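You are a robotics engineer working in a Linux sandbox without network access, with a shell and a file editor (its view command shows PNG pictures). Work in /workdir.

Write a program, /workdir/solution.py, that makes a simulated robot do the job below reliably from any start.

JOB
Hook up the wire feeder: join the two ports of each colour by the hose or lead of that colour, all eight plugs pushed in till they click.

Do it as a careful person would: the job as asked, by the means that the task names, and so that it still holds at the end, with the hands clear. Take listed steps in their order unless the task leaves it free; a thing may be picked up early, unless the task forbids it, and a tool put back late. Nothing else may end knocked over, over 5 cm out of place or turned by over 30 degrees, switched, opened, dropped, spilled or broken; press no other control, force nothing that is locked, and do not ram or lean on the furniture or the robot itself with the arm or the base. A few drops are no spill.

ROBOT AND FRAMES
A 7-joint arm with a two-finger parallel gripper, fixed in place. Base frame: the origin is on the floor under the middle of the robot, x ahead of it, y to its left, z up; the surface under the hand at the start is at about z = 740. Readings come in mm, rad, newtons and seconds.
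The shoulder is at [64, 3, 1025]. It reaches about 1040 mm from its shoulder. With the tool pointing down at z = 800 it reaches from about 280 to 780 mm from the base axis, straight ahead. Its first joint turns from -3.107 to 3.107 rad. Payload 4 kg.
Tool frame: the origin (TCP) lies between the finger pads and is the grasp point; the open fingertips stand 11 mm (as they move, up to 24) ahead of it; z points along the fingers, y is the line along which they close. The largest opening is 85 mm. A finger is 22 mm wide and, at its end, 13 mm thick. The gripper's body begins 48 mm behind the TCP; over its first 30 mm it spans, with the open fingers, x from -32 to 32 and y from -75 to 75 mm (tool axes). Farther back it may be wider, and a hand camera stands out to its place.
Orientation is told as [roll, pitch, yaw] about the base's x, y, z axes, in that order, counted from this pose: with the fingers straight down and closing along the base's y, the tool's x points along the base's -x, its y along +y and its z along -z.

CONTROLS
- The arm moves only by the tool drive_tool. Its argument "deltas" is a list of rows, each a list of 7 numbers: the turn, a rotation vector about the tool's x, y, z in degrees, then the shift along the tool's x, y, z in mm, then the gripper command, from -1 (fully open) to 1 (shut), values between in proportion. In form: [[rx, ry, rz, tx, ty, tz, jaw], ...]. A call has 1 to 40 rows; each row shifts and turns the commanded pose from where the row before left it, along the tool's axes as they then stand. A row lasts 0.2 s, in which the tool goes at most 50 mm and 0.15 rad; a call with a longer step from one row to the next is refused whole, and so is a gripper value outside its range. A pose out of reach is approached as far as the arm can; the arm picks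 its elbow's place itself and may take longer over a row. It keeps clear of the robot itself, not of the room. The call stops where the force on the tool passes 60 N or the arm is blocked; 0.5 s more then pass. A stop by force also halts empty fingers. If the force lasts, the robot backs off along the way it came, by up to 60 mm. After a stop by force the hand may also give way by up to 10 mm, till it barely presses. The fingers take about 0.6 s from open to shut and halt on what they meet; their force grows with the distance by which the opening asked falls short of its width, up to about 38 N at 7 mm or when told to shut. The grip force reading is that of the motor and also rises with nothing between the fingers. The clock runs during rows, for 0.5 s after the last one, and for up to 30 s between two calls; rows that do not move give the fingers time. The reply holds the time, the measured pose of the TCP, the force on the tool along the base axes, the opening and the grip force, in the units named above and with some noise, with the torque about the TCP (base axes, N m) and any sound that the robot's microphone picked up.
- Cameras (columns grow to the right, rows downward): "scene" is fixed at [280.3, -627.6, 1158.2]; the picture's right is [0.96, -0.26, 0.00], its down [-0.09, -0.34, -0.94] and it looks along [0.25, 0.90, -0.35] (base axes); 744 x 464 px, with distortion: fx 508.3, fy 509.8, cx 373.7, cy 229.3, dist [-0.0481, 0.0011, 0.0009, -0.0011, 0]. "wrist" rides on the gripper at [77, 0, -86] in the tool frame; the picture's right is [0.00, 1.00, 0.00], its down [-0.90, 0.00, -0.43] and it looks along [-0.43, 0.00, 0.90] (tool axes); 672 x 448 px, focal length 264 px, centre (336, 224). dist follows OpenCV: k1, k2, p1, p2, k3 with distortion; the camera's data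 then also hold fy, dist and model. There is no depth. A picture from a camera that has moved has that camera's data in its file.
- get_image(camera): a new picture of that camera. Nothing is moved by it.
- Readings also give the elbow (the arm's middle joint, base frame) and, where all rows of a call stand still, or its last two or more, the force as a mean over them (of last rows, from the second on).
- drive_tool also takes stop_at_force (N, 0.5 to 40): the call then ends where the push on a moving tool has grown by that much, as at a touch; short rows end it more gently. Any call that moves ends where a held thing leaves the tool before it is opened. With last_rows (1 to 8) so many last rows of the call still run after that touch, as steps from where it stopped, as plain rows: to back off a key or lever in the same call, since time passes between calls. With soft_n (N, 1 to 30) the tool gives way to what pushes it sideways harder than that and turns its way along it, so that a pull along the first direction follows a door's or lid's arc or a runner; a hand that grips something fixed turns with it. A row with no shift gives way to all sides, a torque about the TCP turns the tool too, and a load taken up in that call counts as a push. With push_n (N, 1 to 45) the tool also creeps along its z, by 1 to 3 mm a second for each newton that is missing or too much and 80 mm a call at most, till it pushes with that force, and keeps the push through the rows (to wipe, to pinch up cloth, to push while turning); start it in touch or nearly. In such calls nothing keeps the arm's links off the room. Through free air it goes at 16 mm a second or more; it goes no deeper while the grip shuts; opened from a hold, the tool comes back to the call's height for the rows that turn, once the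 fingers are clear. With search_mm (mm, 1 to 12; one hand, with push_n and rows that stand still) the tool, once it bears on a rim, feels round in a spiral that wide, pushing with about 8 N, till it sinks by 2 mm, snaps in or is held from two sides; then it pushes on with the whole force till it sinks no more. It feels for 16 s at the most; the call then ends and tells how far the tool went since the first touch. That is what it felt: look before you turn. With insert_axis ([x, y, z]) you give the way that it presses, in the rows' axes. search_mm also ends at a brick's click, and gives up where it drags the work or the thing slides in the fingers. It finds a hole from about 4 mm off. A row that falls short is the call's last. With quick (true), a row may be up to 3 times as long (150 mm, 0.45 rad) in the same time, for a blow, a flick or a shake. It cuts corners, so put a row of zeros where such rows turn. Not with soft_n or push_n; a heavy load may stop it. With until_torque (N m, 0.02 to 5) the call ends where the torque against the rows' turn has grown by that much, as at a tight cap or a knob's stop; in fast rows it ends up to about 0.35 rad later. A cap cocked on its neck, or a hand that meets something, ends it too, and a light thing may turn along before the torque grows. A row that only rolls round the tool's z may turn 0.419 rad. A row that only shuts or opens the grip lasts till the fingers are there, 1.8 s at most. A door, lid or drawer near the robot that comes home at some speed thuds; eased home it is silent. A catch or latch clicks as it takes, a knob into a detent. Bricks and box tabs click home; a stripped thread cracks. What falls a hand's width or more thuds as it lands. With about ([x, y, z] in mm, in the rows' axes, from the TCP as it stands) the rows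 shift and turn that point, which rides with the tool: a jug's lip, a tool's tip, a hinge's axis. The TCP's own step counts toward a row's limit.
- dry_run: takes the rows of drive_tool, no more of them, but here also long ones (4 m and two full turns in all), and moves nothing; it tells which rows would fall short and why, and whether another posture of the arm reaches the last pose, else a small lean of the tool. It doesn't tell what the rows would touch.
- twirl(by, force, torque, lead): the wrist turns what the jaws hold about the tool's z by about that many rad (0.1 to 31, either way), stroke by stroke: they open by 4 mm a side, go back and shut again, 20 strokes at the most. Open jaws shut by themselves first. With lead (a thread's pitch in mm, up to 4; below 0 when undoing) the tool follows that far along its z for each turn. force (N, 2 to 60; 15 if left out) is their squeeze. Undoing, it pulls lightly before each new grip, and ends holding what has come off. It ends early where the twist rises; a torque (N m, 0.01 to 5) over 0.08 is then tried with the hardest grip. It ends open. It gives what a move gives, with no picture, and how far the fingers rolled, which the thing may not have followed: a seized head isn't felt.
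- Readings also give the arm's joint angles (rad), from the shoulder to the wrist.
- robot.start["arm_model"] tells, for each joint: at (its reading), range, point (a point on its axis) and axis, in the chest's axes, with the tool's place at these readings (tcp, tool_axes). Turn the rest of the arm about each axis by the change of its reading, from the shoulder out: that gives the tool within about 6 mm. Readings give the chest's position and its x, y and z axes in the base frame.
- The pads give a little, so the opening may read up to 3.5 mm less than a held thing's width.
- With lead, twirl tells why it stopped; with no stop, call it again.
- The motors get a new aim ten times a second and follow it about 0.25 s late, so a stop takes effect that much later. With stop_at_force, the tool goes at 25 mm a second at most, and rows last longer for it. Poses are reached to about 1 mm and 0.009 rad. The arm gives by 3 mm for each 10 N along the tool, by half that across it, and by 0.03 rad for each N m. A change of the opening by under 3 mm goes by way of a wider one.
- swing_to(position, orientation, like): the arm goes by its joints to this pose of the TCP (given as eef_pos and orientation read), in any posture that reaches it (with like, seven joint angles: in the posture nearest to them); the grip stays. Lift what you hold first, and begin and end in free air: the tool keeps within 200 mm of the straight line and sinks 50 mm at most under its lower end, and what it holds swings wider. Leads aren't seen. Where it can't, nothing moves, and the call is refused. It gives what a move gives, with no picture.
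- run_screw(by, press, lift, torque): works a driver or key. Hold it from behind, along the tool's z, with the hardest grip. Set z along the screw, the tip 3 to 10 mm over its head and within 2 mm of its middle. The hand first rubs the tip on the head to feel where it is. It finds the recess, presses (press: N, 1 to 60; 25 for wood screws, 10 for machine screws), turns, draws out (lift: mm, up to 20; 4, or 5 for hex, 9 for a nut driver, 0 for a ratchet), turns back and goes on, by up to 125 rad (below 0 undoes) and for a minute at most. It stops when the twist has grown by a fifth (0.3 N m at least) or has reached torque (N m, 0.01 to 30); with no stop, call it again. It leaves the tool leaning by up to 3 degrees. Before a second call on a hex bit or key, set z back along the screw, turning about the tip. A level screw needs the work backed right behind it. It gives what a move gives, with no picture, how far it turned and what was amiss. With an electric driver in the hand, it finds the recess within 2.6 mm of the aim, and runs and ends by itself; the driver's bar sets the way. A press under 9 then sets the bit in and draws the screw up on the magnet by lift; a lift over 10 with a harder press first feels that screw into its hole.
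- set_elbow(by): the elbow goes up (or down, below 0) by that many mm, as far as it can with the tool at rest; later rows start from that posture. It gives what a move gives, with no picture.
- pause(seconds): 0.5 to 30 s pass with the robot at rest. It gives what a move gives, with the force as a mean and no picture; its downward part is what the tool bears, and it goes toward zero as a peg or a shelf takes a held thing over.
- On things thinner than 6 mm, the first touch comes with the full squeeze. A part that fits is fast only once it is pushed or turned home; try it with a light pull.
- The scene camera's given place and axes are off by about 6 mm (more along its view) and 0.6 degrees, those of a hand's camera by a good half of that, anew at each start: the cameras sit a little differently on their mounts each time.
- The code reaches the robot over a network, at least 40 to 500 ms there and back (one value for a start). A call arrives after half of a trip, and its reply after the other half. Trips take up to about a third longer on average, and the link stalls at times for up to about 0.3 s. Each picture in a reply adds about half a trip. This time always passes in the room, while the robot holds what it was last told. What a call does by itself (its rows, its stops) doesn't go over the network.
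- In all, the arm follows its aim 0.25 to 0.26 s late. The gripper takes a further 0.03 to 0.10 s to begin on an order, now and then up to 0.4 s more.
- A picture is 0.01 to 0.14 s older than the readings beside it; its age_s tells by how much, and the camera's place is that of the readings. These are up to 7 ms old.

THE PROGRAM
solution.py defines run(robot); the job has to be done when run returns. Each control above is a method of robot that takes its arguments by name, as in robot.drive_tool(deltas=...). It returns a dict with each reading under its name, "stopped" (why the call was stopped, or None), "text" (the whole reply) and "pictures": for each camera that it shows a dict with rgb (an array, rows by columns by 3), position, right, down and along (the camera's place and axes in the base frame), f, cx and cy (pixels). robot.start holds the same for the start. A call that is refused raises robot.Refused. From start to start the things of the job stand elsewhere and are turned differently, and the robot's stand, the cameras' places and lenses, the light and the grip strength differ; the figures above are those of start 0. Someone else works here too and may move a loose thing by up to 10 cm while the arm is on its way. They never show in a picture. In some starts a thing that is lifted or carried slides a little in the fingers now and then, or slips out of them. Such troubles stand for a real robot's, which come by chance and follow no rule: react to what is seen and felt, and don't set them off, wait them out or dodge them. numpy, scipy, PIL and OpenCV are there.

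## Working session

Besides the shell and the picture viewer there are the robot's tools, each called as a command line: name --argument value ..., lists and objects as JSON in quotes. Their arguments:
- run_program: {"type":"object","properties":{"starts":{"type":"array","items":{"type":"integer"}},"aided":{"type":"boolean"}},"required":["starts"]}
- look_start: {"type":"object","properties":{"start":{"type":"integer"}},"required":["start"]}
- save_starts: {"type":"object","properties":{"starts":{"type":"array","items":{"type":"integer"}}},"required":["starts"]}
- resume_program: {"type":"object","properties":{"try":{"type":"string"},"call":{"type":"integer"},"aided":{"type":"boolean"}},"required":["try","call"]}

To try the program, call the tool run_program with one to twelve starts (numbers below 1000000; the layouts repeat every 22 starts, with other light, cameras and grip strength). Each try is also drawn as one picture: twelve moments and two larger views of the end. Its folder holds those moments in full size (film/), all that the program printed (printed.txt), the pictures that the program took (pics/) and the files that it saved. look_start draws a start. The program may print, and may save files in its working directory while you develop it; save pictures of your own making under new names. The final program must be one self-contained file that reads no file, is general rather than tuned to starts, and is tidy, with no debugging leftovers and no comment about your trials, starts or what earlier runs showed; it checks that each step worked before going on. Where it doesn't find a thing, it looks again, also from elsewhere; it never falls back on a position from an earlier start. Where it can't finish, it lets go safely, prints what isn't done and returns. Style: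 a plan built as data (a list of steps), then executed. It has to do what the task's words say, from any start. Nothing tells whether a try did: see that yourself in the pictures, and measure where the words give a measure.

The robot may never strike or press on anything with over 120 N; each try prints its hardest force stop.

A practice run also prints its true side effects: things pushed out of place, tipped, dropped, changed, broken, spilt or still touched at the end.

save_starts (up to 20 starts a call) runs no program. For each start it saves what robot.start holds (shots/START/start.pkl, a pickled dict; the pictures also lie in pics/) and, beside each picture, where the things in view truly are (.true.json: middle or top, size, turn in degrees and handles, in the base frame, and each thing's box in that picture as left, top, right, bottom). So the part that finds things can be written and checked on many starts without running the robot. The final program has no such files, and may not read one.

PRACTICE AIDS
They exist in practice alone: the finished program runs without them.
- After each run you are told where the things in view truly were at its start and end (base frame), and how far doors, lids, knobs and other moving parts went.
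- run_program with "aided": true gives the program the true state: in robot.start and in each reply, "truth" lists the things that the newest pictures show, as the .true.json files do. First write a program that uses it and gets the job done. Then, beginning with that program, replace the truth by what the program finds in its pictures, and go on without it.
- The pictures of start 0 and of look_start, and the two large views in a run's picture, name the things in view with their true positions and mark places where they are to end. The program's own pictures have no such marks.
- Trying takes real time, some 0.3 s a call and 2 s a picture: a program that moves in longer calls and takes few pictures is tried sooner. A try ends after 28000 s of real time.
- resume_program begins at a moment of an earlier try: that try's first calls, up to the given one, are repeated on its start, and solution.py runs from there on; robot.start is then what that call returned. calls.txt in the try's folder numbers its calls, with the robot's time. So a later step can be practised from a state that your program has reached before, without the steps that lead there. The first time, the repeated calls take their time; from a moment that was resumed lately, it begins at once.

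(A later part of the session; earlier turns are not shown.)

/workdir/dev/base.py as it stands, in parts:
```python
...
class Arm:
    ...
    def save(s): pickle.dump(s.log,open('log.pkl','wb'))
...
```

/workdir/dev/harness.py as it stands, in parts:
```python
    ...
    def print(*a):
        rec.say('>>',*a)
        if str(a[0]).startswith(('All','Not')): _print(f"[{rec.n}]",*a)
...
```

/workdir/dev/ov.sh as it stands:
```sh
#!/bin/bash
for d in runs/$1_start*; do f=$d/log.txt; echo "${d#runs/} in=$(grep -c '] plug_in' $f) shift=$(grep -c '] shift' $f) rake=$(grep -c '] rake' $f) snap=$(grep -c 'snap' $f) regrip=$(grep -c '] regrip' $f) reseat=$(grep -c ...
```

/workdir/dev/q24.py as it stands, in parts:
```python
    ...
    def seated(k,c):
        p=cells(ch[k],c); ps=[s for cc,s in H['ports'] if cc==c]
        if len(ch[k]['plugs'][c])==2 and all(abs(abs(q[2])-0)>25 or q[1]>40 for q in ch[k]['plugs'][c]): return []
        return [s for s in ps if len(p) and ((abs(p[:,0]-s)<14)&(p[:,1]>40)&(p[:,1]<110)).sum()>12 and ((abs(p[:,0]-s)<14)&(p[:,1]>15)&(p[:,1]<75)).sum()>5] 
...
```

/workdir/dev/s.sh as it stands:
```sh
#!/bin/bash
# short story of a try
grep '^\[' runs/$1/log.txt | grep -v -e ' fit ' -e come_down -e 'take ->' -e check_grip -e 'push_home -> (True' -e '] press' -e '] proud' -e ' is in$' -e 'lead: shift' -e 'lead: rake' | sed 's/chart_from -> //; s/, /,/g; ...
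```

```bash
cd /workdir && dev/ov.sh 049 | sed 's/proud=.*//' && for d in runs/049_start*; do s=${d#*start}; echo -n "L$((s%22)): "; grep '] order' $d/log.txt | sed "s/.*order \[//; s/[' ]//g; s/),(/ /g; s/[]()]//g" | awk '{printf "%s | ", $0}' | cut -c1-200; echo; done
```

```text
049_start121667 in=8 shift=2 rake=0 snap=8 regrip=2 reseat=0 thud=0 
049_start203523 in=8 shift=2 rake=0 snap=8 regrip=1 reseat=1 thud=0 
049_start207911 in=8 shift=6 rake=0 snap=8 regrip=1 reseat=0 thud=0 
049_start253176 in=8 shift=1 rake=0 snap=8 regrip=3 reseat=0 thud=0 
049_start266020 in=9 shift=3 rake=0 snap=8 regrip=2 reseat=0 thud=0 
      [260 526s] >> connect: something is under the fingers beside the blue plug
049_start307524 in=8 shift=4 rake=0 snap=8 regrip=0 reseat=0 thud=0 
049_start342749 in=8 shift=3 rake=0 snap=8 regrip=1 reseat=0 thud=0 
049_start500384 in=8 shift=2 rake=0 snap=8 regrip=3 reseat=0 thud=0 
      [224 532s] >> RESCUE blue plug_in 0 (356, 298, 749.0)
049_start585998 in=8 shift=1 rake=1 snap=8 regrip=1 reseat=0 thud=0 
049_start838944 in=9 shift=3 rake=1 snap=8 regrip=3 reseat=0 thud=0 
      [289 601s] >> connect: something is under the fingers beside the blue plug
049_start863524 in=9 shift=6 rake=0 snap=8 regrip=0 reseat=0 thud=0 
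      [310 743s] >> connect: something is under the fingers beside the blue plug
049_start986309 in=8 shift=4 rake=0 snap=8 regrip=0 reseat=0 thud=0 
L7: r,47,33,b g,99,68,y y,93,175, b,82,200, | g,99,68,y b,86,199, y,93,175, | y,84,191, b,74,209, | b,74,209, | 

L1: g,87,60, r,99,145,b b,21,262, y,99,66, | r,99,145,b y,96,59, b,20,263, | b,26,258, y,93,59, | y,92,61, | 

L11: r,32,9,b g,92,52,y b,34,222, y,94,186, | g,96,52,y b,34,232, y,94,187, | b,34,233, y,58,214, | y,58,214, | 

L0: r,76,29, g,99,137,y y,51,209, b,99,113, | g,99,137,y b,99,113, y,51,209, | y,52,202, b,99,113, | b,99,113, | 

L18: r,56,25,b g,99,79,y y,56,208, b,99,143, | g,99,86,y b,99,148, y,56,210, | y,57,209, b,99,148, | b,99,147, | 

L8: r,60,38,b g,99,166, b,30,251, y,81,37,g | g,99,167, b,32,251, y,81,37,g | b,32,251, y,75,37, | y,76,37, | 

L11: r,33,11,b g,98,52,y b,34,221, y,94,186, | g,96,52,y b,32,250, y,94,186, | b,32,250, y,68,206, | y,68,206, | 

L16: g,99,65,y r,99,72,b y,18,260, b,34,233, | r,99,72,b y,16,259, b,34,234, | y,16,260, b,32,232, | b,2,235, | 

L6: g,54,13,y r,78,160,b y,45,48, b,60,224, | r,74,157,b y,78,110, b,60,223, | y,76,111, b,60,223, | b,60,224, | 

L18: r,55,26,b g,99,78,y y,56,207, b,99,143, | g,99,98,y b,99,148, y,56,209, | y,45,206, b,99,148, | b,99,148, | 

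L2: g,90,27,y r,99,62,b y,52,225, b,99,151, | r,99,77,b y,52,223, b,99,152, | y,51,232, b,99,152, | b,99,152, | 

L5: g,99,55,y r,99,76,b b,40,230, y,54,203, | r,99,77,b y,54,205, b,40,229, | b,28,245, y,54,204, | y,54,204, | 
```

run_program --starts '[642029,250364,153547,583912,662300,694245,525946,3557,893481,294555,30732,877007]'

```text
start 642029: the program ran to its end; ended at 644 s after 300 calls; force stops 0; side effects: none; picture: runs/050_start642029/film.png
truly, at the start (base frame, mm): red water hose middle [599.0, 323.0, 744.0]; red hose plug middle [590.0, 485.0, 749.0], turned 5.0 degrees; red hose plug middle [618.0, 161.0, 749.0], turned -175.0 degrees; blue water hose middle [479.0, 398.0, 744.0]; blue hose plug middle [538.0, 582.0, 749.0], turned -13.0 degrees; blue hose plug middle [451.0, 207.0, 749.0], turned 167.0 degrees; green gas hose middle [601.0, -30.0, 744.0]; green hose plug middle [571.0, 130.0, 749.0], turned 12.0 degrees; green hose plug middle [639.0, -188.0, 749.0], turned -168.0 degrees; yellow control lead middle [486.0, -82.0, 744.0]; yellow plug middle [509.0, 110.0, 749.0], turned -2.0 degrees; yellow plug middle [495.0, -275.0, 749.0], turned 178.0 degrees
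truly, at the end (base frame, mm): red water hose middle [547.0, 326.0, 771.0]; red hose plug middle [638.0, 365.0, 780.0], turned -90.0 degrees; red hose plug middle [638.0, 287.0, 780.0], turned -90.0 degrees; blue water hose middle [541.0, 327.0, 767.0]; blue hose plug middle [638.0, 425.0, 780.0], turned -90.0 degrees; blue hose plug middle [637.0, 229.0, 780.0], turned -91.0 degrees; green gas hose middle [547.0, 79.0, 767.0]; green hose plug middle [638.0, 113.0, 780.0], turned -90.0 degrees; green hose plug middle [637.0, 40.0, 780.0], turned -90.0 degrees; yellow control lead middle [542.0, 66.0, 770.0]; yellow plug middle [638.0, 171.0, 780.0], turned -90.0 degrees; yellow plug middle [637.0, -40.0, 780.0], turned -91.0 degrees
[300] All eight plugs are in.

start 250364: the program ran to its end; ended at 612 s after 299 calls; force stops 0; side effects: none; picture: runs/050_start250364/film.png
truly, at the start (base frame, mm): red water hose middle [553.0, 362.0, 744.0]; red hose plug middle [540.0, 524.0, 749.0], turned 6.0 degrees; red hose plug middle [576.0, 201.0, 749.0], turned -174.0 degrees; blue water hose middle [473.0, 448.0, 744.0]; blue hose plug middle [465.0, 641.0, 749.0], turned 7.0 degrees; blue hose plug middle [513.0, 259.0, 749.0], turned -173.0 degrees; green gas hose middle [498.0, 108.0, 744.0]; green hose plug middle [454.0, 265.0, 749.0], turned 17.0 degrees; green hose plug middle [550.0, -46.0, 749.0], turned -163.0 degrees; yellow control lead middle [498.0, -62.0, 744.0]; yellow plug middle [469.0, 129.0, 749.0], turned 14.0 degrees; yellow plug middle [559.0, -246.0, 749.0], turned -167.0 degrees
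truly, at the end (base frame, mm): red water hose middle [547.0, 324.0, 771.0]; red hose plug middle [638.0, 365.0, 780.0], turned -90.0 degrees; red hose plug middle [638.0, 287.0, 780.0], turned -90.0 degrees; blue water hose middle [541.0, 327.0, 767.0]; blue hose plug middle [638.0, 425.0, 780.0], turned -90.0 degrees; blue hose plug middle [637.0, 229.0, 780.0], turned -91.0 degrees; green gas hose middle [547.0, 79.0, 768.0]; green hose plug middle [638.0, 113.0, 780.0], turned -90.0 degrees; green hose plug middle [637.0, 40.0, 780.0], turned -90.0 degrees; yellow control lead middle [542.0, 65.0, 771.0]; yellow plug middle [637.0, 170.0, 780.0], turned -89.0 degrees; yellow plug middle [637.0, -40.0, 780.0], turned -90.0 degrees
[299] All eight plugs are in.

start 153547: the program ran to its end; ended at 703 s after 321 calls; force stops 0; side effects: none; picture: runs/050_start153547/film.png
truly, at the start (base frame, mm): red water hose middle [577.0, 449.0, 744.0]; red hose plug middle [574.0, 612.0, 749.0], turned 3.0 degrees; red hose plug middle [589.0, 287.0, 749.0], turned -177.0 degrees; blue water hose middle [474.0, 436.0, 744.0]; blue hose plug middle [435.0, 625.0, 749.0], turned 17.0 degrees; blue hose plug middle [544.0, 256.0, 749.0], turned -164.0 degrees; green gas hose middle [620.0, -65.0, 744.0]; green hose plug middle [608.0, 97.0, 749.0], turned 6.0 degrees; green hose plug middle [641.0, -226.0, 749.0], turned -174.0 degrees; yellow control lead middle [472.0, 80.0, 744.0]; yellow plug middle [436.0, 270.0, 749.0], turned 16.0 degrees; yellow plug middle [539.0, -101.0, 749.0], turned -164.0 degrees
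truly, at the end (base frame, mm): red water hose middle [546.0, 324.0, 771.0]; red hose plug middle [638.0, 365.0, 780.0], turned -90.0 degrees; red hose plug middle [637.0, 286.0, 780.0], turned -89.0 degrees; blue water hose middle [541.0, 327.0, 767.0]; blue hose plug middle [638.0, 425.0, 780.0], turned -90.0 degrees; blue hose plug middle [637.0, 229.0, 780.0], turned -91.0 degrees; green gas hose middle [547.0, 78.0, 768.0]; green hose plug middle [638.0, 113.0, 780.0], turned -90.0 degrees; green hose plug middle [637.0, 40.0, 780.0], turned -90.0 degrees; yellow control lead middle [542.0, 65.0, 770.0]; yellow plug middle [638.0, 171.0, 780.0], turned -90.0 degrees; yellow plug middle [637.0, -40.0, 780.0], turned -90.0 degrees
[321] All eight plugs are in.

start 583912: the program ran to its end; ended at 674 s after 339 calls; force stops 0; side effects: none; picture: runs/050_start583912/film.png
truly, at the start (base frame, mm): red water hose middle [348.0, 394.0, 744.0]; red hose plug middle [245.0, 519.0, 749.0], turned 41.0 degrees; red hose plug middle [460.0, 276.0, 749.0], turned -139.0 degrees; blue water hose middle [283.0, 297.0, 744.0]; blue hose plug middle [165.0, 450.0, 749.0], turned 43.0 degrees; blue hose plug middle [426.0, 167.0, 749.0], turned -137.0 degrees; green gas hose middle [652.0, 115.0, 744.0]; green hose plug middle [539.0, 232.0, 749.0], turned 45.0 degrees; green hose plug middle [770.0, 3.0, 749.0], turned -135.0 degrees; yellow control lead middle [518.0, 46.0, 744.0]; yellow plug middle [367.0, 167.0, 749.0], turned 56.0 degrees; yellow plug middle [686.0, -49.0, 749.0], turned -124.0 degrees
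truly, at the end (base frame, mm): red water hose middle [369.0, 333.0, 771.0]; red hose plug middle [405.0, 426.0, 780.0], turned -45.0 degrees; red hose plug middle [460.0, 370.0, 780.0], turned -44.0 degrees; blue water hose middle [363.0, 331.0, 767.0]; blue hose plug middle [362.0, 468.0, 780.0], turned -45.0 degrees; blue hose plug middle [501.0, 330.0, 780.0], turned -46.0 degrees; green gas hose middle [543.0, 160.0, 768.0]; green hose plug middle [583.0, 248.0, 780.0], turned -45.0 degrees; green hose plug middle [635.0, 196.0, 780.0], turned -45.0 degrees; yellow control lead middle [550.0, 146.0, 770.0]; yellow plug middle [542.0, 288.0, 780.0], turned -44.0 degrees; yellow plug middle [691.0, 140.0, 780.0], turned -45.0 degrees
[339] All eight plugs are in.

start 662300: the program ran to its end; ended at 610 s after 297 calls; force stops 0; side effects: none; picture: runs/050_start662300/film.png
truly, at the start (base frame, mm): red water hose middle [584.0, 327.0, 744.0]; red hose plug middle [564.0, 489.0, 749.0], turned 9.0 degrees; red hose plug middle [614.0, 167.0, 749.0], turned -171.0 degrees; blue water hose middle [637.0, 523.0, 744.0]; blue hose plug middle [684.0, 711.0, 749.0], turned -9.0 degrees; blue hose plug middle [622.0, 331.0, 749.0], turned 171.0 degrees; green gas hose middle [453.0, 92.0, 744.0]; green hose plug middle [488.0, 251.0, 749.0], turned -11.0 degrees; green hose plug middle [426.0, -68.0, 749.0], turned 169.0 degrees; yellow control lead middle [538.0, -92.0, 744.0]; yellow plug middle [539.0, 101.0, 749.0], turned 5.0 degrees; yellow plug middle [570.0, -283.0, 749.0], turned -175.0 degrees
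truly, at the end (base frame, mm): red water hose middle [547.0, 327.0, 773.0]; red hose plug middle [637.0, 365.0, 780.0], turned -90.0 degrees; red hose plug middle [637.0, 287.0, 780.0], turned -90.0 degrees; blue water hose middle [541.0, 327.0, 767.0]; blue hose plug middle [637.0, 425.0, 780.0], turned -89.0 degrees; blue hose plug middle [637.0, 229.0, 780.0], turned -90.0 degrees; green gas hose middle [547.0, 79.0, 768.0]; green hose plug middle [637.0, 113.0, 780.0], turned -90.0 degrees; green hose plug middle [637.0, 40.0, 780.0], turned -90.0 degrees; yellow control lead middle [542.0, 65.0, 771.0]; yellow plug middle [637.0, 171.0, 780.0], turned -89.0 degrees; yellow plug middle [637.0, -40.0, 780.0], turned -91.0 degrees
[297] All eight plugs are in.

start 694245: the program ran to its end; ended at 663 s after 271 calls; force stops 0; side effects: none; picture: runs/050_start694245/film.png
truly, at the start (base frame, mm): red water hose middle [581.0, 456.0, 744.0]; red hose plug middle [568.0, 618.0, 749.0], turned 6.0 degrees; red hose plug middle [603.0, 294.0, 749.0], turned -174.0 degrees; blue water hose middle [488.0, 470.0, 744.0]; blue hose plug middle [503.0, 662.0, 749.0], turned 0.0 degrees; blue hose plug middle [506.0, 277.0, 749.0], turned -180.0 degrees; green gas hose middle [563.0, 3.0, 744.0]; green hose plug middle [570.0, 165.0, 749.0], turned -1.0 degrees; green hose plug middle [565.0, -159.0, 749.0], turned 179.0 degrees; yellow control lead middle [493.0, -68.0, 744.0]; yellow plug middle [452.0, 121.0, 749.0], turned 17.0 degrees; yellow plug middle [564.0, -247.0, 749.0], turned -163.0 degrees
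truly, at the end (base frame, mm): red water hose middle [547.0, 326.0, 771.0]; red hose plug middle [638.0, 365.0, 780.0], turned -90.0 degrees; red hose plug middle [638.0, 287.0, 780.0], turned -90.0 degrees; blue water hose middle [541.0, 326.0, 765.0]; blue hose plug middle [638.0, 425.0, 780.0], turned -90.0 degrees; blue hose plug middle [637.0, 229.0, 780.0], turned -90.0 degrees; green gas hose middle [547.0, 79.0, 767.0]; green hose plug middle [637.0, 113.0, 780.0], turned -90.0 degrees; green hose plug middle [637.0, 40.0, 780.0], turned -90.0 degrees; yellow control lead middle [542.0, 66.0, 769.0]; yellow plug middle [637.0, 170.0, 779.0], turned -89.0 degrees; yellow plug middle [637.0, -40.0, 780.0], turned -90.0 degrees
[271] All eight plugs are in.

start 525946: the program ran to its end; ended at 595 s after 287 calls; force stops 0; side effects: none; picture: runs/050_start525946/film.png
truly, at the start (base frame, mm): red water hose middle [586.0, 373.0, 744.0]; red hose plug middle [611.0, 534.0, 749.0], turned -7.0 degrees; red hose plug middle [570.0, 211.0, 749.0], turned 173.0 degrees; blue water hose middle [474.0, 468.0, 744.0]; blue hose plug middle [502.0, 659.0, 749.0], turned -4.0 degrees; blue hose plug middle [478.0, 275.0, 749.0], turned 176.0 degrees; green gas hose middle [527.0, 0.0, 744.0]; green hose plug middle [470.0, 153.0, 749.0], turned 22.0 degrees; green hose plug middle [592.0, -149.0, 749.0], turned -158.0 degrees; yellow control lead middle [601.0, -63.0, 744.0]; yellow plug middle [626.0, 128.0, 749.0], turned -3.0 degrees; yellow plug middle [607.0, -257.0, 749.0], turned 177.0 degrees
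truly, at the end (base frame, mm): red water hose middle [547.0, 324.0, 771.0]; red hose plug middle [638.0, 365.0, 780.0], turned -90.0 degrees; red hose plug middle [638.0, 287.0, 780.0], turned -90.0 degrees; blue water hose middle [541.0, 327.0, 767.0]; blue hose plug middle [638.0, 425.0, 780.0], turned -90.0 degrees; blue hose plug middle [637.0, 229.0, 780.0], turned -91.0 degrees; green gas hose middle [546.0, 79.0, 770.0]; green hose plug middle [638.0, 113.0, 780.0], turned -90.0 degrees; green hose plug middle [637.0, 40.0, 780.0], turned -90.0 degrees; yellow control lead middle [543.0, 68.0, 766.0]; yellow plug middle [638.0, 171.0, 780.0], turned -90.0 degrees; yellow plug middle [637.0, -40.0, 780.0], turned -90.0 degrees
[287] All eight plugs are in.

start 3557: the program ran to its end; ended at 774 s after 408 calls; force stops 0; side effects: none; picture: runs/050_start3557/film.png
truly, at the start (base frame, mm): red water hose middle [602.0, 356.0, 744.0]; red hose plug middle [596.0, 518.0, 749.0], turned 4.0 degrees; red hose plug middle [618.0, 194.0, 749.0], turned -176.0 degrees; blue water hose middle [457.0, 348.0, 744.0]; blue hose plug middle [476.0, 541.0, 749.0], turned -1.0 degrees; blue hose plug middle [471.0, 156.0, 749.0], turned 179.0 degrees; green gas hose middle [597.0, -48.0, 744.0]; green hose plug middle [619.0, 113.0, 749.0], turned -6.0 degrees; green hose plug middle [583.0, -210.0, 749.0], turned 174.0 degrees; yellow control lead middle [514.0, 24.0, 744.0]; yellow plug middle [549.0, 214.0, 749.0], turned -5.0 degrees; yellow plug middle [512.0, -169.0, 749.0], turned 174.0 degrees
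truly, at the end (base frame, mm): red water hose middle [547.0, 327.0, 770.0]; red hose plug middle [638.0, 365.0, 780.0], turned -90.0 degrees; red hose plug middle [638.0, 287.0, 780.0], turned -90.0 degrees; blue water hose middle [541.0, 327.0, 766.0]; blue hose plug middle [638.0, 425.0, 780.0], turned -90.0 degrees; blue hose plug middle [637.0, 229.0, 780.0], turned -91.0 degrees; green gas hose middle [547.0, 78.0, 768.0]; green hose plug middle [637.0, 113.0, 780.0], turned -91.0 degrees; green hose plug middle [637.0, 40.0, 780.0], turned -90.0 degrees; yellow control lead middle [543.0, 65.0, 771.0]; yellow plug middle [638.0, 171.0, 780.0], turned -90.0 degrees; yellow plug middle [637.0, -40.0, 780.0], turned -90.0 degrees
[408] All eight plugs are in.

start 893481: the program ran to its end; ended at 678 s after 325 calls; force stops 0; side effects: none; picture: runs/050_start893481/film.png
truly, at the start (base frame, mm): red water hose middle [341.0, 478.0, 744.0]; red hose plug middle [237.0, 602.0, 749.0], turned 42.0 degrees; red hose plug middle [453.0, 359.0, 749.0], turned -138.0 degrees; blue water hose middle [286.0, 417.0, 744.0]; blue hose plug middle [180.0, 578.0, 749.0], turned 38.0 degrees; blue hose plug middle [418.0, 275.0, 749.0], turned -142.0 degrees; green gas hose middle [511.0, 127.0, 744.0]; green hose plug middle [378.0, 219.0, 749.0], turned 57.0 degrees; green hose plug middle [650.0, 42.0, 749.0], turned -123.0 degrees; yellow control lead middle [673.0, 65.0, 744.0]; yellow plug middle [517.0, 178.0, 749.0], turned 59.0 degrees; yellow plug middle [846.0, -21.0, 749.0], turned -121.0 degrees
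truly, at the end (base frame, mm): red water hose middle [369.0, 334.0, 773.0]; red hose plug middle [405.0, 426.0, 780.0], turned -45.0 degrees; red hose plug middle [460.0, 371.0, 780.0], turned -45.0 degrees; blue water hose middle [363.0, 331.0, 767.0]; blue hose plug middle [362.0, 468.0, 780.0], turned -45.0 degrees; blue hose plug middle [501.0, 330.0, 780.0], turned -46.0 degrees; green gas hose middle [537.0, 172.0, 771.0]; green hose plug middle [583.0, 248.0, 780.0], turned -45.0 degrees; green hose plug middle [635.0, 196.0, 780.0], turned -45.0 degrees; yellow control lead middle [544.0, 152.0, 774.0]; yellow plug middle [542.0, 288.0, 780.0], turned -44.0 degrees; yellow plug middle [691.0, 140.0, 780.0], turned -46.0 degrees
[325] All eight plugs are in.

start 294555: the program ran to its end; ended at 1001 s after 437 calls; force stops 0; side effects: none; picture: runs/050_start294555/film.png
truly, at the start (base frame, mm): red water hose middle [334.0, 397.0, 744.0]; red hose plug middle [219.0, 513.0, 749.0], turned 46.0 degrees; red hose plug middle [455.0, 289.0, 749.0], turned -134.0 degrees; blue water hose middle [395.0, 101.0, 744.0]; blue hose plug middle [289.0, 264.0, 749.0], turned 42.0 degrees; blue hose plug middle [512.0, -55.0, 749.0], turned -150.0 degrees; green gas hose middle [451.0, 126.0, 744.0]; green hose plug middle [357.0, 257.0, 749.0], turned 35.0 degrees; green hose plug middle [561.0, 6.0, 749.0], turned -138.0 degrees; yellow control lead middle [633.0, 75.0, 744.0]; yellow plug middle [504.0, 219.0, 749.0], turned 46.0 degrees; yellow plug middle [783.0, -46.0, 749.0], turned -134.0 degrees
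truly, at the end (base frame, mm): red water hose middle [370.0, 333.0, 771.0]; red hose plug middle [405.0, 426.0, 780.0], turned -45.0 degrees; red hose plug middle [460.0, 370.0, 780.0], turned -44.0 degrees; blue water hose middle [363.0, 331.0, 768.0]; blue hose plug middle [362.0, 468.0, 780.0], turned -44.0 degrees; blue hose plug middle [500.0, 330.0, 780.0], turned -46.0 degrees; green gas hose middle [547.0, 156.0, 782.0]; green hose plug middle [582.0, 248.0, 780.0], turned 134.0 degrees; green hose plug middle [635.0, 196.0, 780.0], turned 135.0 degrees; yellow control lead middle [550.0, 147.0, 768.0]; yellow plug middle [542.0, 289.0, 780.0], turned -44.0 degrees; yellow plug middle [691.0, 140.0, 780.0], turned -45.0 degrees
[437] All eight plugs are in.

start 30732: the program ran to its end; ended at 710 s after 308 calls; force stops 0; side effects: none; picture: runs/050_start30732/film.png
truly, at the start (base frame, mm): red water hose middle [436.0, 331.0, 744.0]; red hose plug middle [474.0, 489.0, 749.0], turned -12.0 degrees; red hose plug middle [407.0, 171.0, 749.0], turned 168.0 degrees; blue water hose middle [543.0, 443.0, 744.0]; blue hose plug middle [584.0, 632.0, 749.0], turned -7.0 degrees; blue hose plug middle [534.0, 250.0, 749.0], turned 173.0 degrees; green gas hose middle [464.0, 111.0, 744.0]; green hose plug middle [439.0, 271.0, 749.0], turned 11.0 degrees; green hose plug middle [499.0, -48.0, 749.0], turned -169.0 degrees; yellow control lead middle [521.0, 54.0, 744.0]; yellow plug middle [487.0, 244.0, 749.0], turned 15.0 degrees; yellow plug middle [587.0, -128.0, 749.0], turned -165.0 degrees
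truly, at the end (base frame, mm): red water hose middle [497.0, 376.0, 773.0]; red hose plug middle [588.0, 415.0, 780.0], turned -90.0 degrees; red hose plug middle [588.0, 337.0, 780.0], turned -90.0 degrees; blue water hose middle [491.0, 377.0, 767.0]; blue hose plug middle [588.0, 475.0, 780.0], turned -90.0 degrees; blue hose plug middle [588.0, 279.0, 780.0], turned -91.0 degrees; green gas hose middle [497.0, 128.0, 768.0]; green hose plug middle [588.0, 163.0, 780.0], turned -90.0 degrees; green hose plug middle [587.0, 90.0, 780.0], turned -90.0 degrees; yellow control lead middle [492.0, 115.0, 771.0]; yellow plug middle [587.0, 220.0, 780.0], turned -89.0 degrees; yellow plug middle [587.0, 10.0, 780.0], turned -91.0 degrees
[308] All eight plugs are in.

start 877007: the program ran to its end; ended at 860 s after 396 calls; force stops 0; side effects: none; picture: runs/050_start877007/film.png
truly, at the start (base frame, mm): red water hose middle [358.0, 461.0, 744.0]; red hose plug middle [278.0, 602.0, 749.0], turned 31.0 degrees; red hose plug middle [446.0, 324.0, 749.0], turned -149.0 degrees; blue water hose middle [273.0, 317.0, 744.0]; blue hose plug middle [146.0, 462.0, 749.0], turned 46.0 degrees; blue hose plug middle [423.0, 195.0, 749.0], turned -134.0 degrees; green gas hose middle [633.0, 147.0, 744.0]; green hose plug middle [506.0, 249.0, 749.0], turned 53.0 degrees; green hose plug middle [765.0, 52.0, 749.0], turned -127.0 degrees; yellow control lead middle [566.0, 2.0, 744.0]; yellow plug middle [411.0, 118.0, 749.0], turned 58.0 degrees; yellow plug middle [737.0, -87.0, 749.0], turned -122.0 degrees
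truly, at the end (base frame, mm): red water hose middle [367.0, 335.0, 770.0]; red hose plug middle [404.0, 426.0, 780.0], turned -46.0 degrees; red hose plug middle [460.0, 371.0, 780.0], turned -45.0 degrees; blue water hose middle [363.0, 331.0, 767.0]; blue hose plug middle [362.0, 468.0, 780.0], turned -45.0 degrees; blue hose plug middle [501.0, 330.0, 780.0], turned -46.0 degrees; green gas hose middle [543.0, 160.0, 768.0]; green hose plug middle [583.0, 248.0, 780.0], turned -45.0 degrees; green hose plug middle [635.0, 196.0, 780.0], turned -45.0 degrees; yellow control lead middle [549.0, 147.0, 771.0]; yellow plug middle [542.0, 288.0, 780.0], turned -44.0 degrees; yellow plug middle [691.0, 140.0, 780.0], turned -45.0 degrees
[396] All eight plugs are in.
```

```bash
cd /workdir && dev/ov.sh 050 | sed 's/proud=.*//' ; dev/s.sh 049_start500384 40 | tail -22; cat dev/charts.py | head -20; python3 - <<'E'
from PIL import Image
im=Image.open('/workdir/runs/050_start294555/film.png'); im.crop((640,600,1280,1000)).save('/workdir/v/n.png')
E
python3 dev/charts.py runs/049_start500384 4 5 6 7
```

```text
050_start153547 in=8 shift=3 rake=0 snap=8 regrip=1 reseat=0 thud=0 
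      [55 125s] >> RESCUE red plug_in 200 (612, 72, 749.6)
050_start250364 in=8 shift=2 rake=0 snap=8 regrip=2 reseat=0 thud=0 
050_start294555 in=8 shift=7 rake=0 snap=8 regrip=4 reseat=0 thud=0 
050_start30732 in=8 shift=2 rake=0 snap=8 regrip=1 reseat=0 thud=0 
050_start3557 in=8 shift=5 rake=1 snap=8 regrip=1 reseat=3 thud=0 
050_start525946 in=8 shift=1 rake=0 snap=8 regrip=2 reseat=0 thud=0 
050_start583912 in=8 shift=4 rake=0 snap=8 regrip=1 reseat=0 thud=0 
050_start642029 in=9 shift=2 rake=0 snap=8 regrip=0 reseat=0 thud=0 
      [189 404s] >> connect: the fingers do not hold the yellow plug by its barrel
050_start662300 in=8 shift=1 rake=1 snap=8 regrip=0 reseat=0 thud=0 
050_start694245 in=8 shift=1 rake=0 snap=8 regrip=0 reseat=0 thud=0 
050_start877007 in=8 shift=6 rake=1 snap=8 regrip=0 reseat=0 thud=0 
      [150 316s] >> connect: the red lead does not come to lie where its plug can be gripped
050_start893481 in=8 shift=3 rake=0 snap=8 regrip=1 reseat=0 thud=0 
[123 290s] regrip (297,203,748)
[124 292s] hold -> (array([-1.4, 0. ,17.8]),np.float64(-11))
[131 318s] regrip (167,26,780)
[132 321s] hold -> (array([-2.4, 0. ,18.7]),np.float64(-11))
[144 343s] b[(-14,180,-78),(352,259,108)] y[(-323,257,-96),(47,227,84)]
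[144 343s] order [('y',16,260,''),('b',32,232,'')]
[144 343s] plug_in ('yellow',(-323,257,749),'->',(-239,0,780))
[148 354s] measure -> ((-324,258,749),0,'tilt',12.0,'w',28.0,'roll',0.0,'perch',False)
[152 362s] hold -> (array([-0.3, 0. ,17.5]),np.float64(-12))
[173 413s] b[(-15,180,-78),(353,256,102)] y[(14,207,96)]
[173 413s] shift ('yellow',(-89,201,766),-100,22.0,'->',(-66,181,766),-102)
[193 459s] b[(353,261,108),(-8,163,-72)] y[(30,193,102)]
[193 459s] plug_in ('yellow',(30,193,749),'->',(-28,0,780))
[197 468s] measure -> ((31,193,749),0,'tilt',12.0,'w',28.0,'roll',0.0,'perch',True)
[202 476s] hold -> (array([ 1.8, 0. ,23.2]),np.float64(-11))
[204 482s] regrip (20,218,749)
[205 484s] hold -> (array([-1.6, 0. ,17.4]),np.float64(-11))
[224 532s] b[(-8,171,-78),(352,290,114)]
[224 532s] order [('b',2,235,'')]
[224 532s] >> RESCUE blue plug_in 0 (356,298,749)
[224 532s] plug_in ('blue',(-8,171,749),'->',(30,0,780))
[228 542s] measure -> ((-8,172,749),0,'tilt',12.0,'w',28.0,'roll',0.0,'perch',False)
# usage: charts.py run_dir i j k ... : draws the surveys
exec(open('dev/t3.py').read().split("if __name__")[0])
d=sys.argv[1]; L=load(d); P=Panel(L['yaw'],[Port(c,a) for c,a in L['ports']])
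P.bench_tint=bench_tint([View(p["pic"],L["mount"],85) for p in L["pics"][:6]],P); ims=[]; print([(i,L['pics'][n-1]['n']) for i,(n,*t) in enumerate(L['charts'])])
for i in map(int,sys.argv[2:]):
    n,tk,k=L['charts'][i]
    for p,t in zip(P.ports,tk): p.taken=t
    C=Chart(P,[View(p['pic'],L['mount'],p['reading']['opening']) for p in L['pics'][n-k:n]])
    im=np.ascontiguousarray(draw(C)[20:,100:-20]); cv2.putText(im,f"{i} call {L['pics'][n-1]['n']}",(5,15),0,.5,(255,255,255)); ims.append(im)
while len(ims)%2: ims.append(0*ims[0])
if ims: Image.fromarray(np.vstack([np.hstack(ims[i:i+2]) for i in range(0,len(ims),2)])).save('v/m.png')
[(0, 27), (1, 53), (2, 82), (3, 110), (4, 144), (5, 173), (6, 193), (7, 224), (8, 252), (9, 273)]
```

View /workdir/v/m.png

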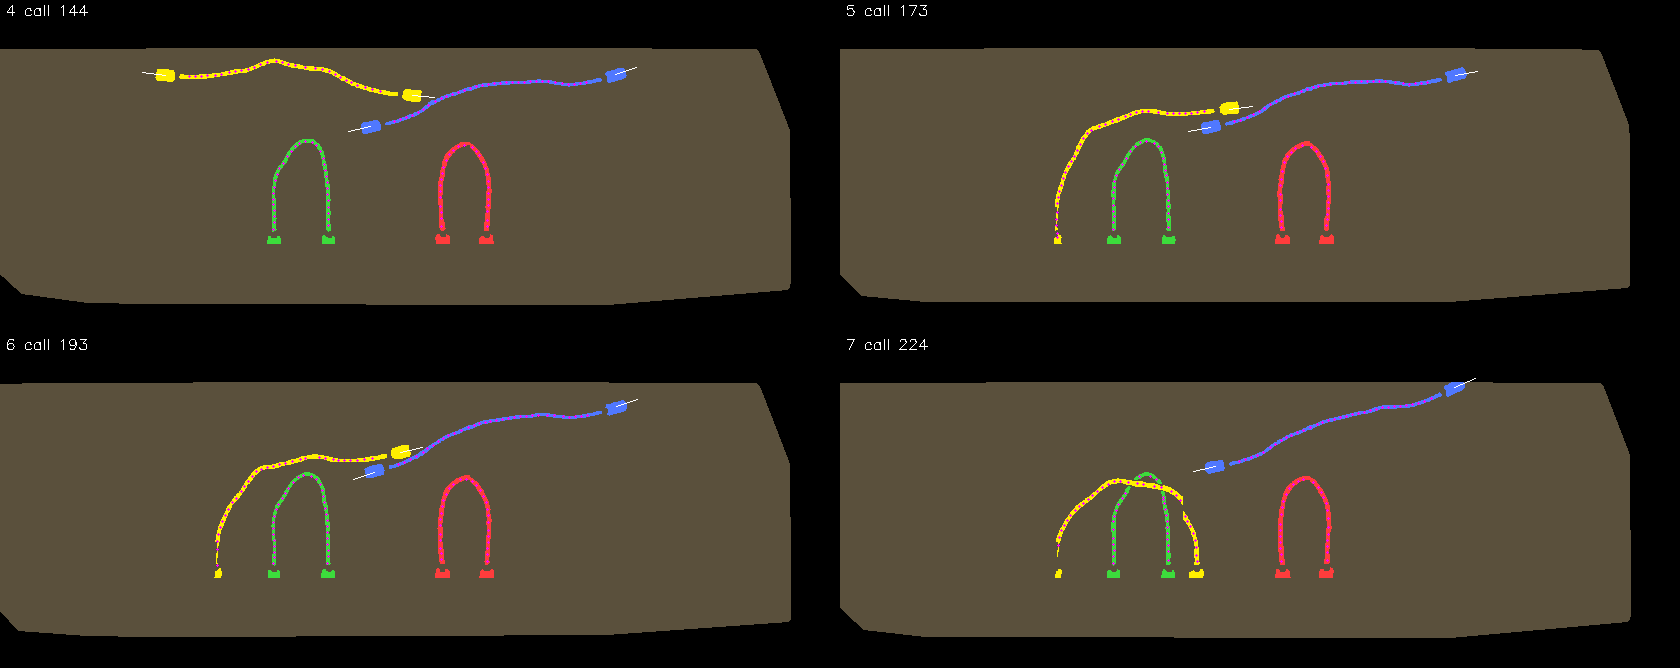

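View /workdir/v/n.png

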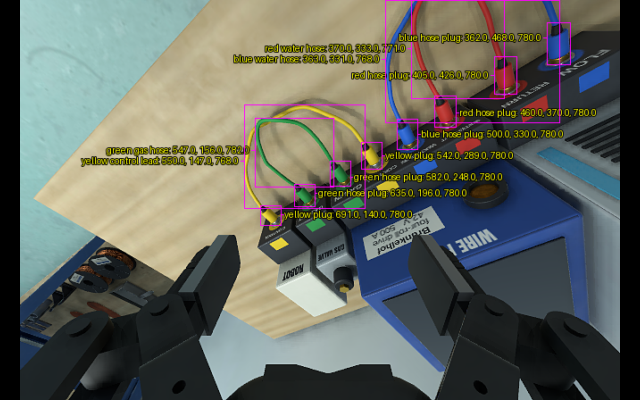

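```bash
cd /workdir && dev/s.sh 050_start153547 14; echo; grep -n -E 'reseat|proud|press|push_home|snap' runs/050_start3557/log.txt | cut -c1-150 | tail -62 | awk '{printf "%s; ", substr($0,index($0,"["),70)} END{print ""}' | sed 's/np.float64//g'; python3 dev/charts.py runs/050_start153547 0 1 2 3
```

```text
[27 58s] r[(408,78,90),(96,63,-84)] g[(-422,10,-84),(-108,44,96)] b[(421,217,108),(64,110,-72)] y[(-294,114,-72),(64,214,108)]
[27 58s] order [('g',84,34,'y'),('r',99,78,'b'),('b',70,180,''),('y',75,181,'')]
[27 58s] plug_in ('green',(-422,10,749),'->',(-159,0,780))
[31 68s] measure -> ((-419,11,749),0,'tilt',12.0,'w',28.0,'roll',0.0,'perch',False)
[35 75s] hold -> (array([ 0.5, 0. ,16.6]),np.float64(-12))
[55 125s] r[(294,86,-90),(606,72,84)] g[(62,69,60)] b[(423,216,108),(64,109,-72)] y[(-293,114,-72),(65,215,108)]
[55 125s] >> RESCUE red plug_in 200 (612,72,749)
[55 125s] plug_in ('red',(294,86,749),'->',(88,0,780))
[59 133s] measure -> ((291,87,749),0,'tilt',5.0,'w',58.0,'roll',0.0,'perch',False)
[64 142s] hold -> (array([-1.1, 0. ,16.1]),np.float64(-4))
[81 185s] r[(310,193,102)] g[(63,69,60)] b[(421,218,108),(64,110,-72)] y[(-293,114,-72),(64,212,102)]
[81 185s] plug_in ('green',(63,69,749),'->',(-86,0,780))
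[85 192s] measure -> ((63,69,749),0,'tilt',12.0,'w',28.0,'roll',0.0,'perch',False)
[90 200s] hold -> (array([ 0.8, 0. ,16.5]),np.float64(-12))

[627.9, 365.0, 798.4] o[-0.7, -10.2, 0.0] F[0.3, -0.2, -0.5] w17.9 q6=; [45 96s] press -> (True, (-1.9)); [45 96s] push_home -> (True, (166, 19, 779.1)); [628.4, 287.0, 798.3] o[-0.4, -11.2, 0.1] F[-0.7, -0.2, -1.5] w17.5 q6; [161 297s] press -> (True, (-1.4)); [161 297s] push_home -> (True, (88, 20, 779.4)); [629.5, 112.5, 797.8] o[-0.3, -10.7, 0.3] F[-1.3, 0.3, -1.0] w17.7 q6=; [188 347s] press -> (True, (-2.4)); [188 347s] push_home -> (True, (-86, 19, 779.7)); [628.9, 40.0, 798.0] o[-0.2, -9.8, -0.1] F[-1.0, 0.8, -1.2] w17.6 q6=-; [239 446s] press -> (True, (-2.0)); [239 446s] push_home -> (True, (-159, 19, 779.5)); [629.0, -40.2, 797.3] o[0.0, -10.2, -0.1] F[-1.5, 1.2, -0.1] w18.0 q6=; [266 498s] press -> (True, (-2.5)); [266 498s] push_home -> (True, (-239, 19, 779.1)); [628.9, 171.0, 797.2] o[-0.7, -11.3, 0.2] F[-0.2, -1.7, -2.8] w17.6 q6; [294 548s] press -> (True, (-1.7)); [294 548s] push_home -> (True, (-28, 19, 779.3)); [628.1, 228.6, 796.9] o[0.0, -11.7, 0.2] F[-3.1, 0.9, -1.1] w18.0 q6=-; [323 607s] press -> (True, (-0.4)); [323 607s] push_home -> (True, (30, 21, 780.5)); [629.4, 424.8, 798.3] o[-0.3, -9.3, 0.3] F[-0.9, -0.6, 0.2] w17.6 q6=-; [375 713s] press -> (False, (-1.0)); [375 713s] push_home -> (True, (226, 20, 780.5)); [386 725s] proud yellow 0.2; [386 725s] proud green 0.5; [386 725s] proud green 0.8; [386 725s] proud yellow 0.5; [386 725s] proud blue 1.0; [386 725s] proud red 1.1; [386 725s] proud red 1.6; [386 725s] proud blue 1.1; [386 725s] reseat ('red', (1.1)); [390 738s] press -> (False, (1.0)); [393 743s] reseat ('red', (1.6)); [397 752s] press -> (False, (0.9)); [400 757s] reseat ('blue', (1.1)); [404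 766s] press -> (False, (1.0)); 
[(0, 27), (1, 55), (2, 81), (3, 108), (4, 139), (5, 168), (6, 189), (7, 219), (8, 247), (9, 267), (10, 290)]
```

View /workdir/v/m.png

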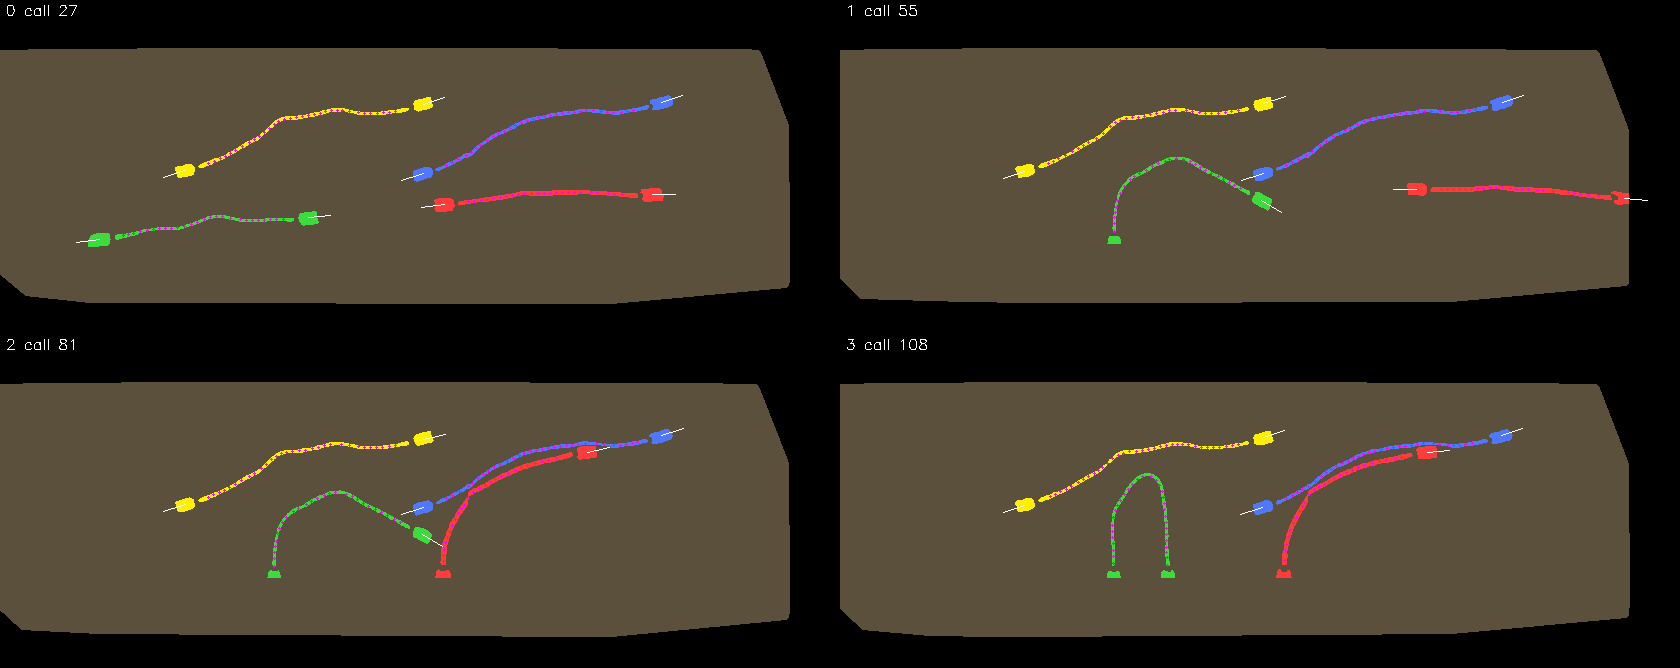

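```bash
cd /workdir && cat > dev/q25.py <<'E'
import re,glob,sys,collections
rows=[]
for pre in sys.argv[1:]:
  for f in sorted(glob.glob('runs/%s_start*/log.txt'%pre)):
    start=int(f.split('start')[1].split('/')[0]); first={}; after=collections.Counter(); tr=collections.Counter(); before=collections.Counter(); cur=None; seated=collections.Counter(); chart=''
    for l in open(f):
        if 'chart_from ->' in l: chart=l
        m=re.search(r"\] plug_in \('(\w+)', \((-?\d+), (-?\d+), [^)]*\), '->', \((-?\d+)",l)
        if m:
            cur=m[1]
            if not seated[cur]:
                s,d,p=int(m[2]),int(m[3]),int(m[4]); side=1 if p in range(-245,-150) or p in range(20,100) else -1
                o=re.search(r' %s\[([^\]]*)\]'%cur[0],chart); first[cur]=(side*(p-s),o and o[1].replace(' ',''))
        m=re.search(r"\] shift \('(\w+)'",l)
        if m: cur=m[1]; (after if seated[cur] else before)[cur]+=1
        if 'push_home -> (True' in l: seated[cur]+=1
        if '>> connect' in l or 'RESCUE' in l: tr[cur]+=1
    for c,(push,o) in first.items(): rows.append((push,start%22,pre,c,before[c],after[c],tr[c],o))
for kind in (('red','green'),('blue','yellow')):
    for lo,hi in((-999,60),(60,150),(150,999)):
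        r=[x for x in rows if x[3] in kind and lo<=x[0]<hi]
        if r: print(kind,lo,hi,len(r),'shifts before %.2f after %.2f troubles %.2f'%tuple(sum(x[i] for x in r)/len(r) for i in(4,5,6)))
seen=collections.defaultdict(list)
for r in rows:
    if r[0]>=120: seen[(r[1],r[3])].append(r)
for k in sorted(seen): print(k,[x[0] for x in seen[k]],[x[5] for x in seen[k]],[x[6] for x in seen[k]],seen[k][-1][7])
E
python3 dev/q25.py 038 039 040 046 049 050
```

```text
('red', 'green') -999 60 63 shifts before 0.00 after 0.32 troubles 0.06
('red', 'green') 60 150 47 shifts before 0.00 after 0.64 troubles 0.19
('red', 'green') 150 999 34 shifts before 0.00 after 1.24 troubles 0.18
('blue', 'yellow') -999 60 81 shifts before 0.27 after 1.00 troubles 2.74
('blue', 'yellow') 60 150 23 shifts before 0.09 after 0.83 troubles 1.13
('blue', 'yellow') 150 999 40 shifts before 0.07 after 0.57 troubles 0.47
(0, 'blue') [253, 255, 255] [0, 0, 0] [0, 0, 0] (481,67,78),(110,121,-96)
(0, 'red') [136, 137, 137, 137] [0, 0, 0, 0] [0, 0, 0, 0] (-49,64,-108),(256,12,96)
(1, 'red') [131, 130, 129, 130] [0, 0, 0, 0] [0, 0, 0, 0] (264,107,78),(-42,170,-102)
(1, 'yellow') [235, 238] [0, 0] [0, 0] (-477,54,-96),(-105,20,72)
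(2, 'blue') [230, 231] [0, 0] [1, 1] (457,163,96),(86,105,-78)
(2, 'green') [229, 229] [1, 1] [0, 0] (-388,13,-84),(-76,26,90)
(2, 'red') [245] [4] [0] (411,80,96),(99,84,-96)
(3, 'yellow') [247, 244, 226] [3, 1, 0] [1, 0, 1] (-465,156,-84),(-94,143,84)
(4, 'blue') [212] [1] [1] (438,194,96),(65,140,-84)
(4, 'green') [145, 146, 146] [0, 0, 0] [0, 0, 0] (60,196,108),(-239,104,-72)
(6, 'red') [154, 154, 157, 162] [0, 0, 0, 0] [0, 0, 0, 0] (217,99,66),(-74,213,-108)
(7, 'green') [248, 248, 249, 248] [0, 0, 0, 0] [0, 0, 0, 0] (-98,38,78),(-407,82,-96)
(7, 'yellow') [183] [0] [0] (-422,195,-102),(-59,117,78)
(8, 'yellow') [160, 161, 160] [0, 0, 1] [1, 0, 0] (-399,4,-84),(-29,27,90)
(9, 'blue') [193, 199] [0, 2] [0, 0] (425,216,108),(47,192,-96)
(9, 'green') [260, 260, 263] [3, 1, 0] [1, 0, 1] (-422,10,-84),(-108,44,96)
(9, 'red') [246] [0] [1] (412,78,90),(101,95,-96)
(12, 'blue') [235, 256, 126] [1, 2, 0] [1, 4, 0] (352,160,114),(1,22,-72)
(12, 'green') [133, 131] [1, 0] [0, 0] (45,165,78),(-260,224,-102)
(12, 'yellow') [239, 238] [0, 0] [0, 0] (-477,82,-84),(-104,112,90)
(13, 'blue') [239, 238, 234, 239] [2, 0, 0, 0] [2, 1, 1, 0] (466,148,84)
(13, 'red') [248, 127, 248] [0, 0, 0] [0, 1, 0] (414,84,96),(103,50,-78)
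(14, 'yellow') [212, 212, 212] [1, 1, 0] [0, 0, 0] (-451,44,-90)
(15, 'red') [149, 148] [0, 3] [0, 0] (1,33,-84),(314,55,90)
(17, 'red') [241, 242, 242] [1, 1, 1] [0, 0, 0] (93,26,-90),(408,9,84)
(17, 'yellow') [222, 221, 221] [1, 1, 0] [0, 0, 0] (-460,19,-72),(-96,110,96)
(18, 'blue') [210, 236, 235] [1, 0, 0] [0, 1, 1] (461,132,90),(85,140,-96)
(18, 'red') [240, 239, 241, 241, 241] [2, 5, 2, 2, 2] [0, 2, 0, 0, 0] (99,53,-96),(407,-14,78)
(19, 'blue') [273, 274, 273] [1, 1, 1] [0, 0, 0] (-243,276,-102),(124,204,84)
(19, 'green') [180, 166, 161, 162] [1, 1, 2, 4] [0, 0, 0, 0] (76,169,84),(-236,199,-90)
(19, 'yellow') [191, 191] [1, 1] [1, 1] (-430,81,-84),(-56,91,90)
(20, 'blue') [154] [0] [0] (9,67,-96),(380,20,84)
(20, 'green') [130, 130, 130] [0, 0, 0] [0, 0, 0] (-289,104,-78),(14,162,102)
(20, 'red') [159, 154, 186] [1, 0, 0] [0, 0, 0] (204,158,72),(-98,213,-90)
(21, 'red') [214, 212] [3, 4] [0, 1] (72,55,-102),(378,-21,72)
```

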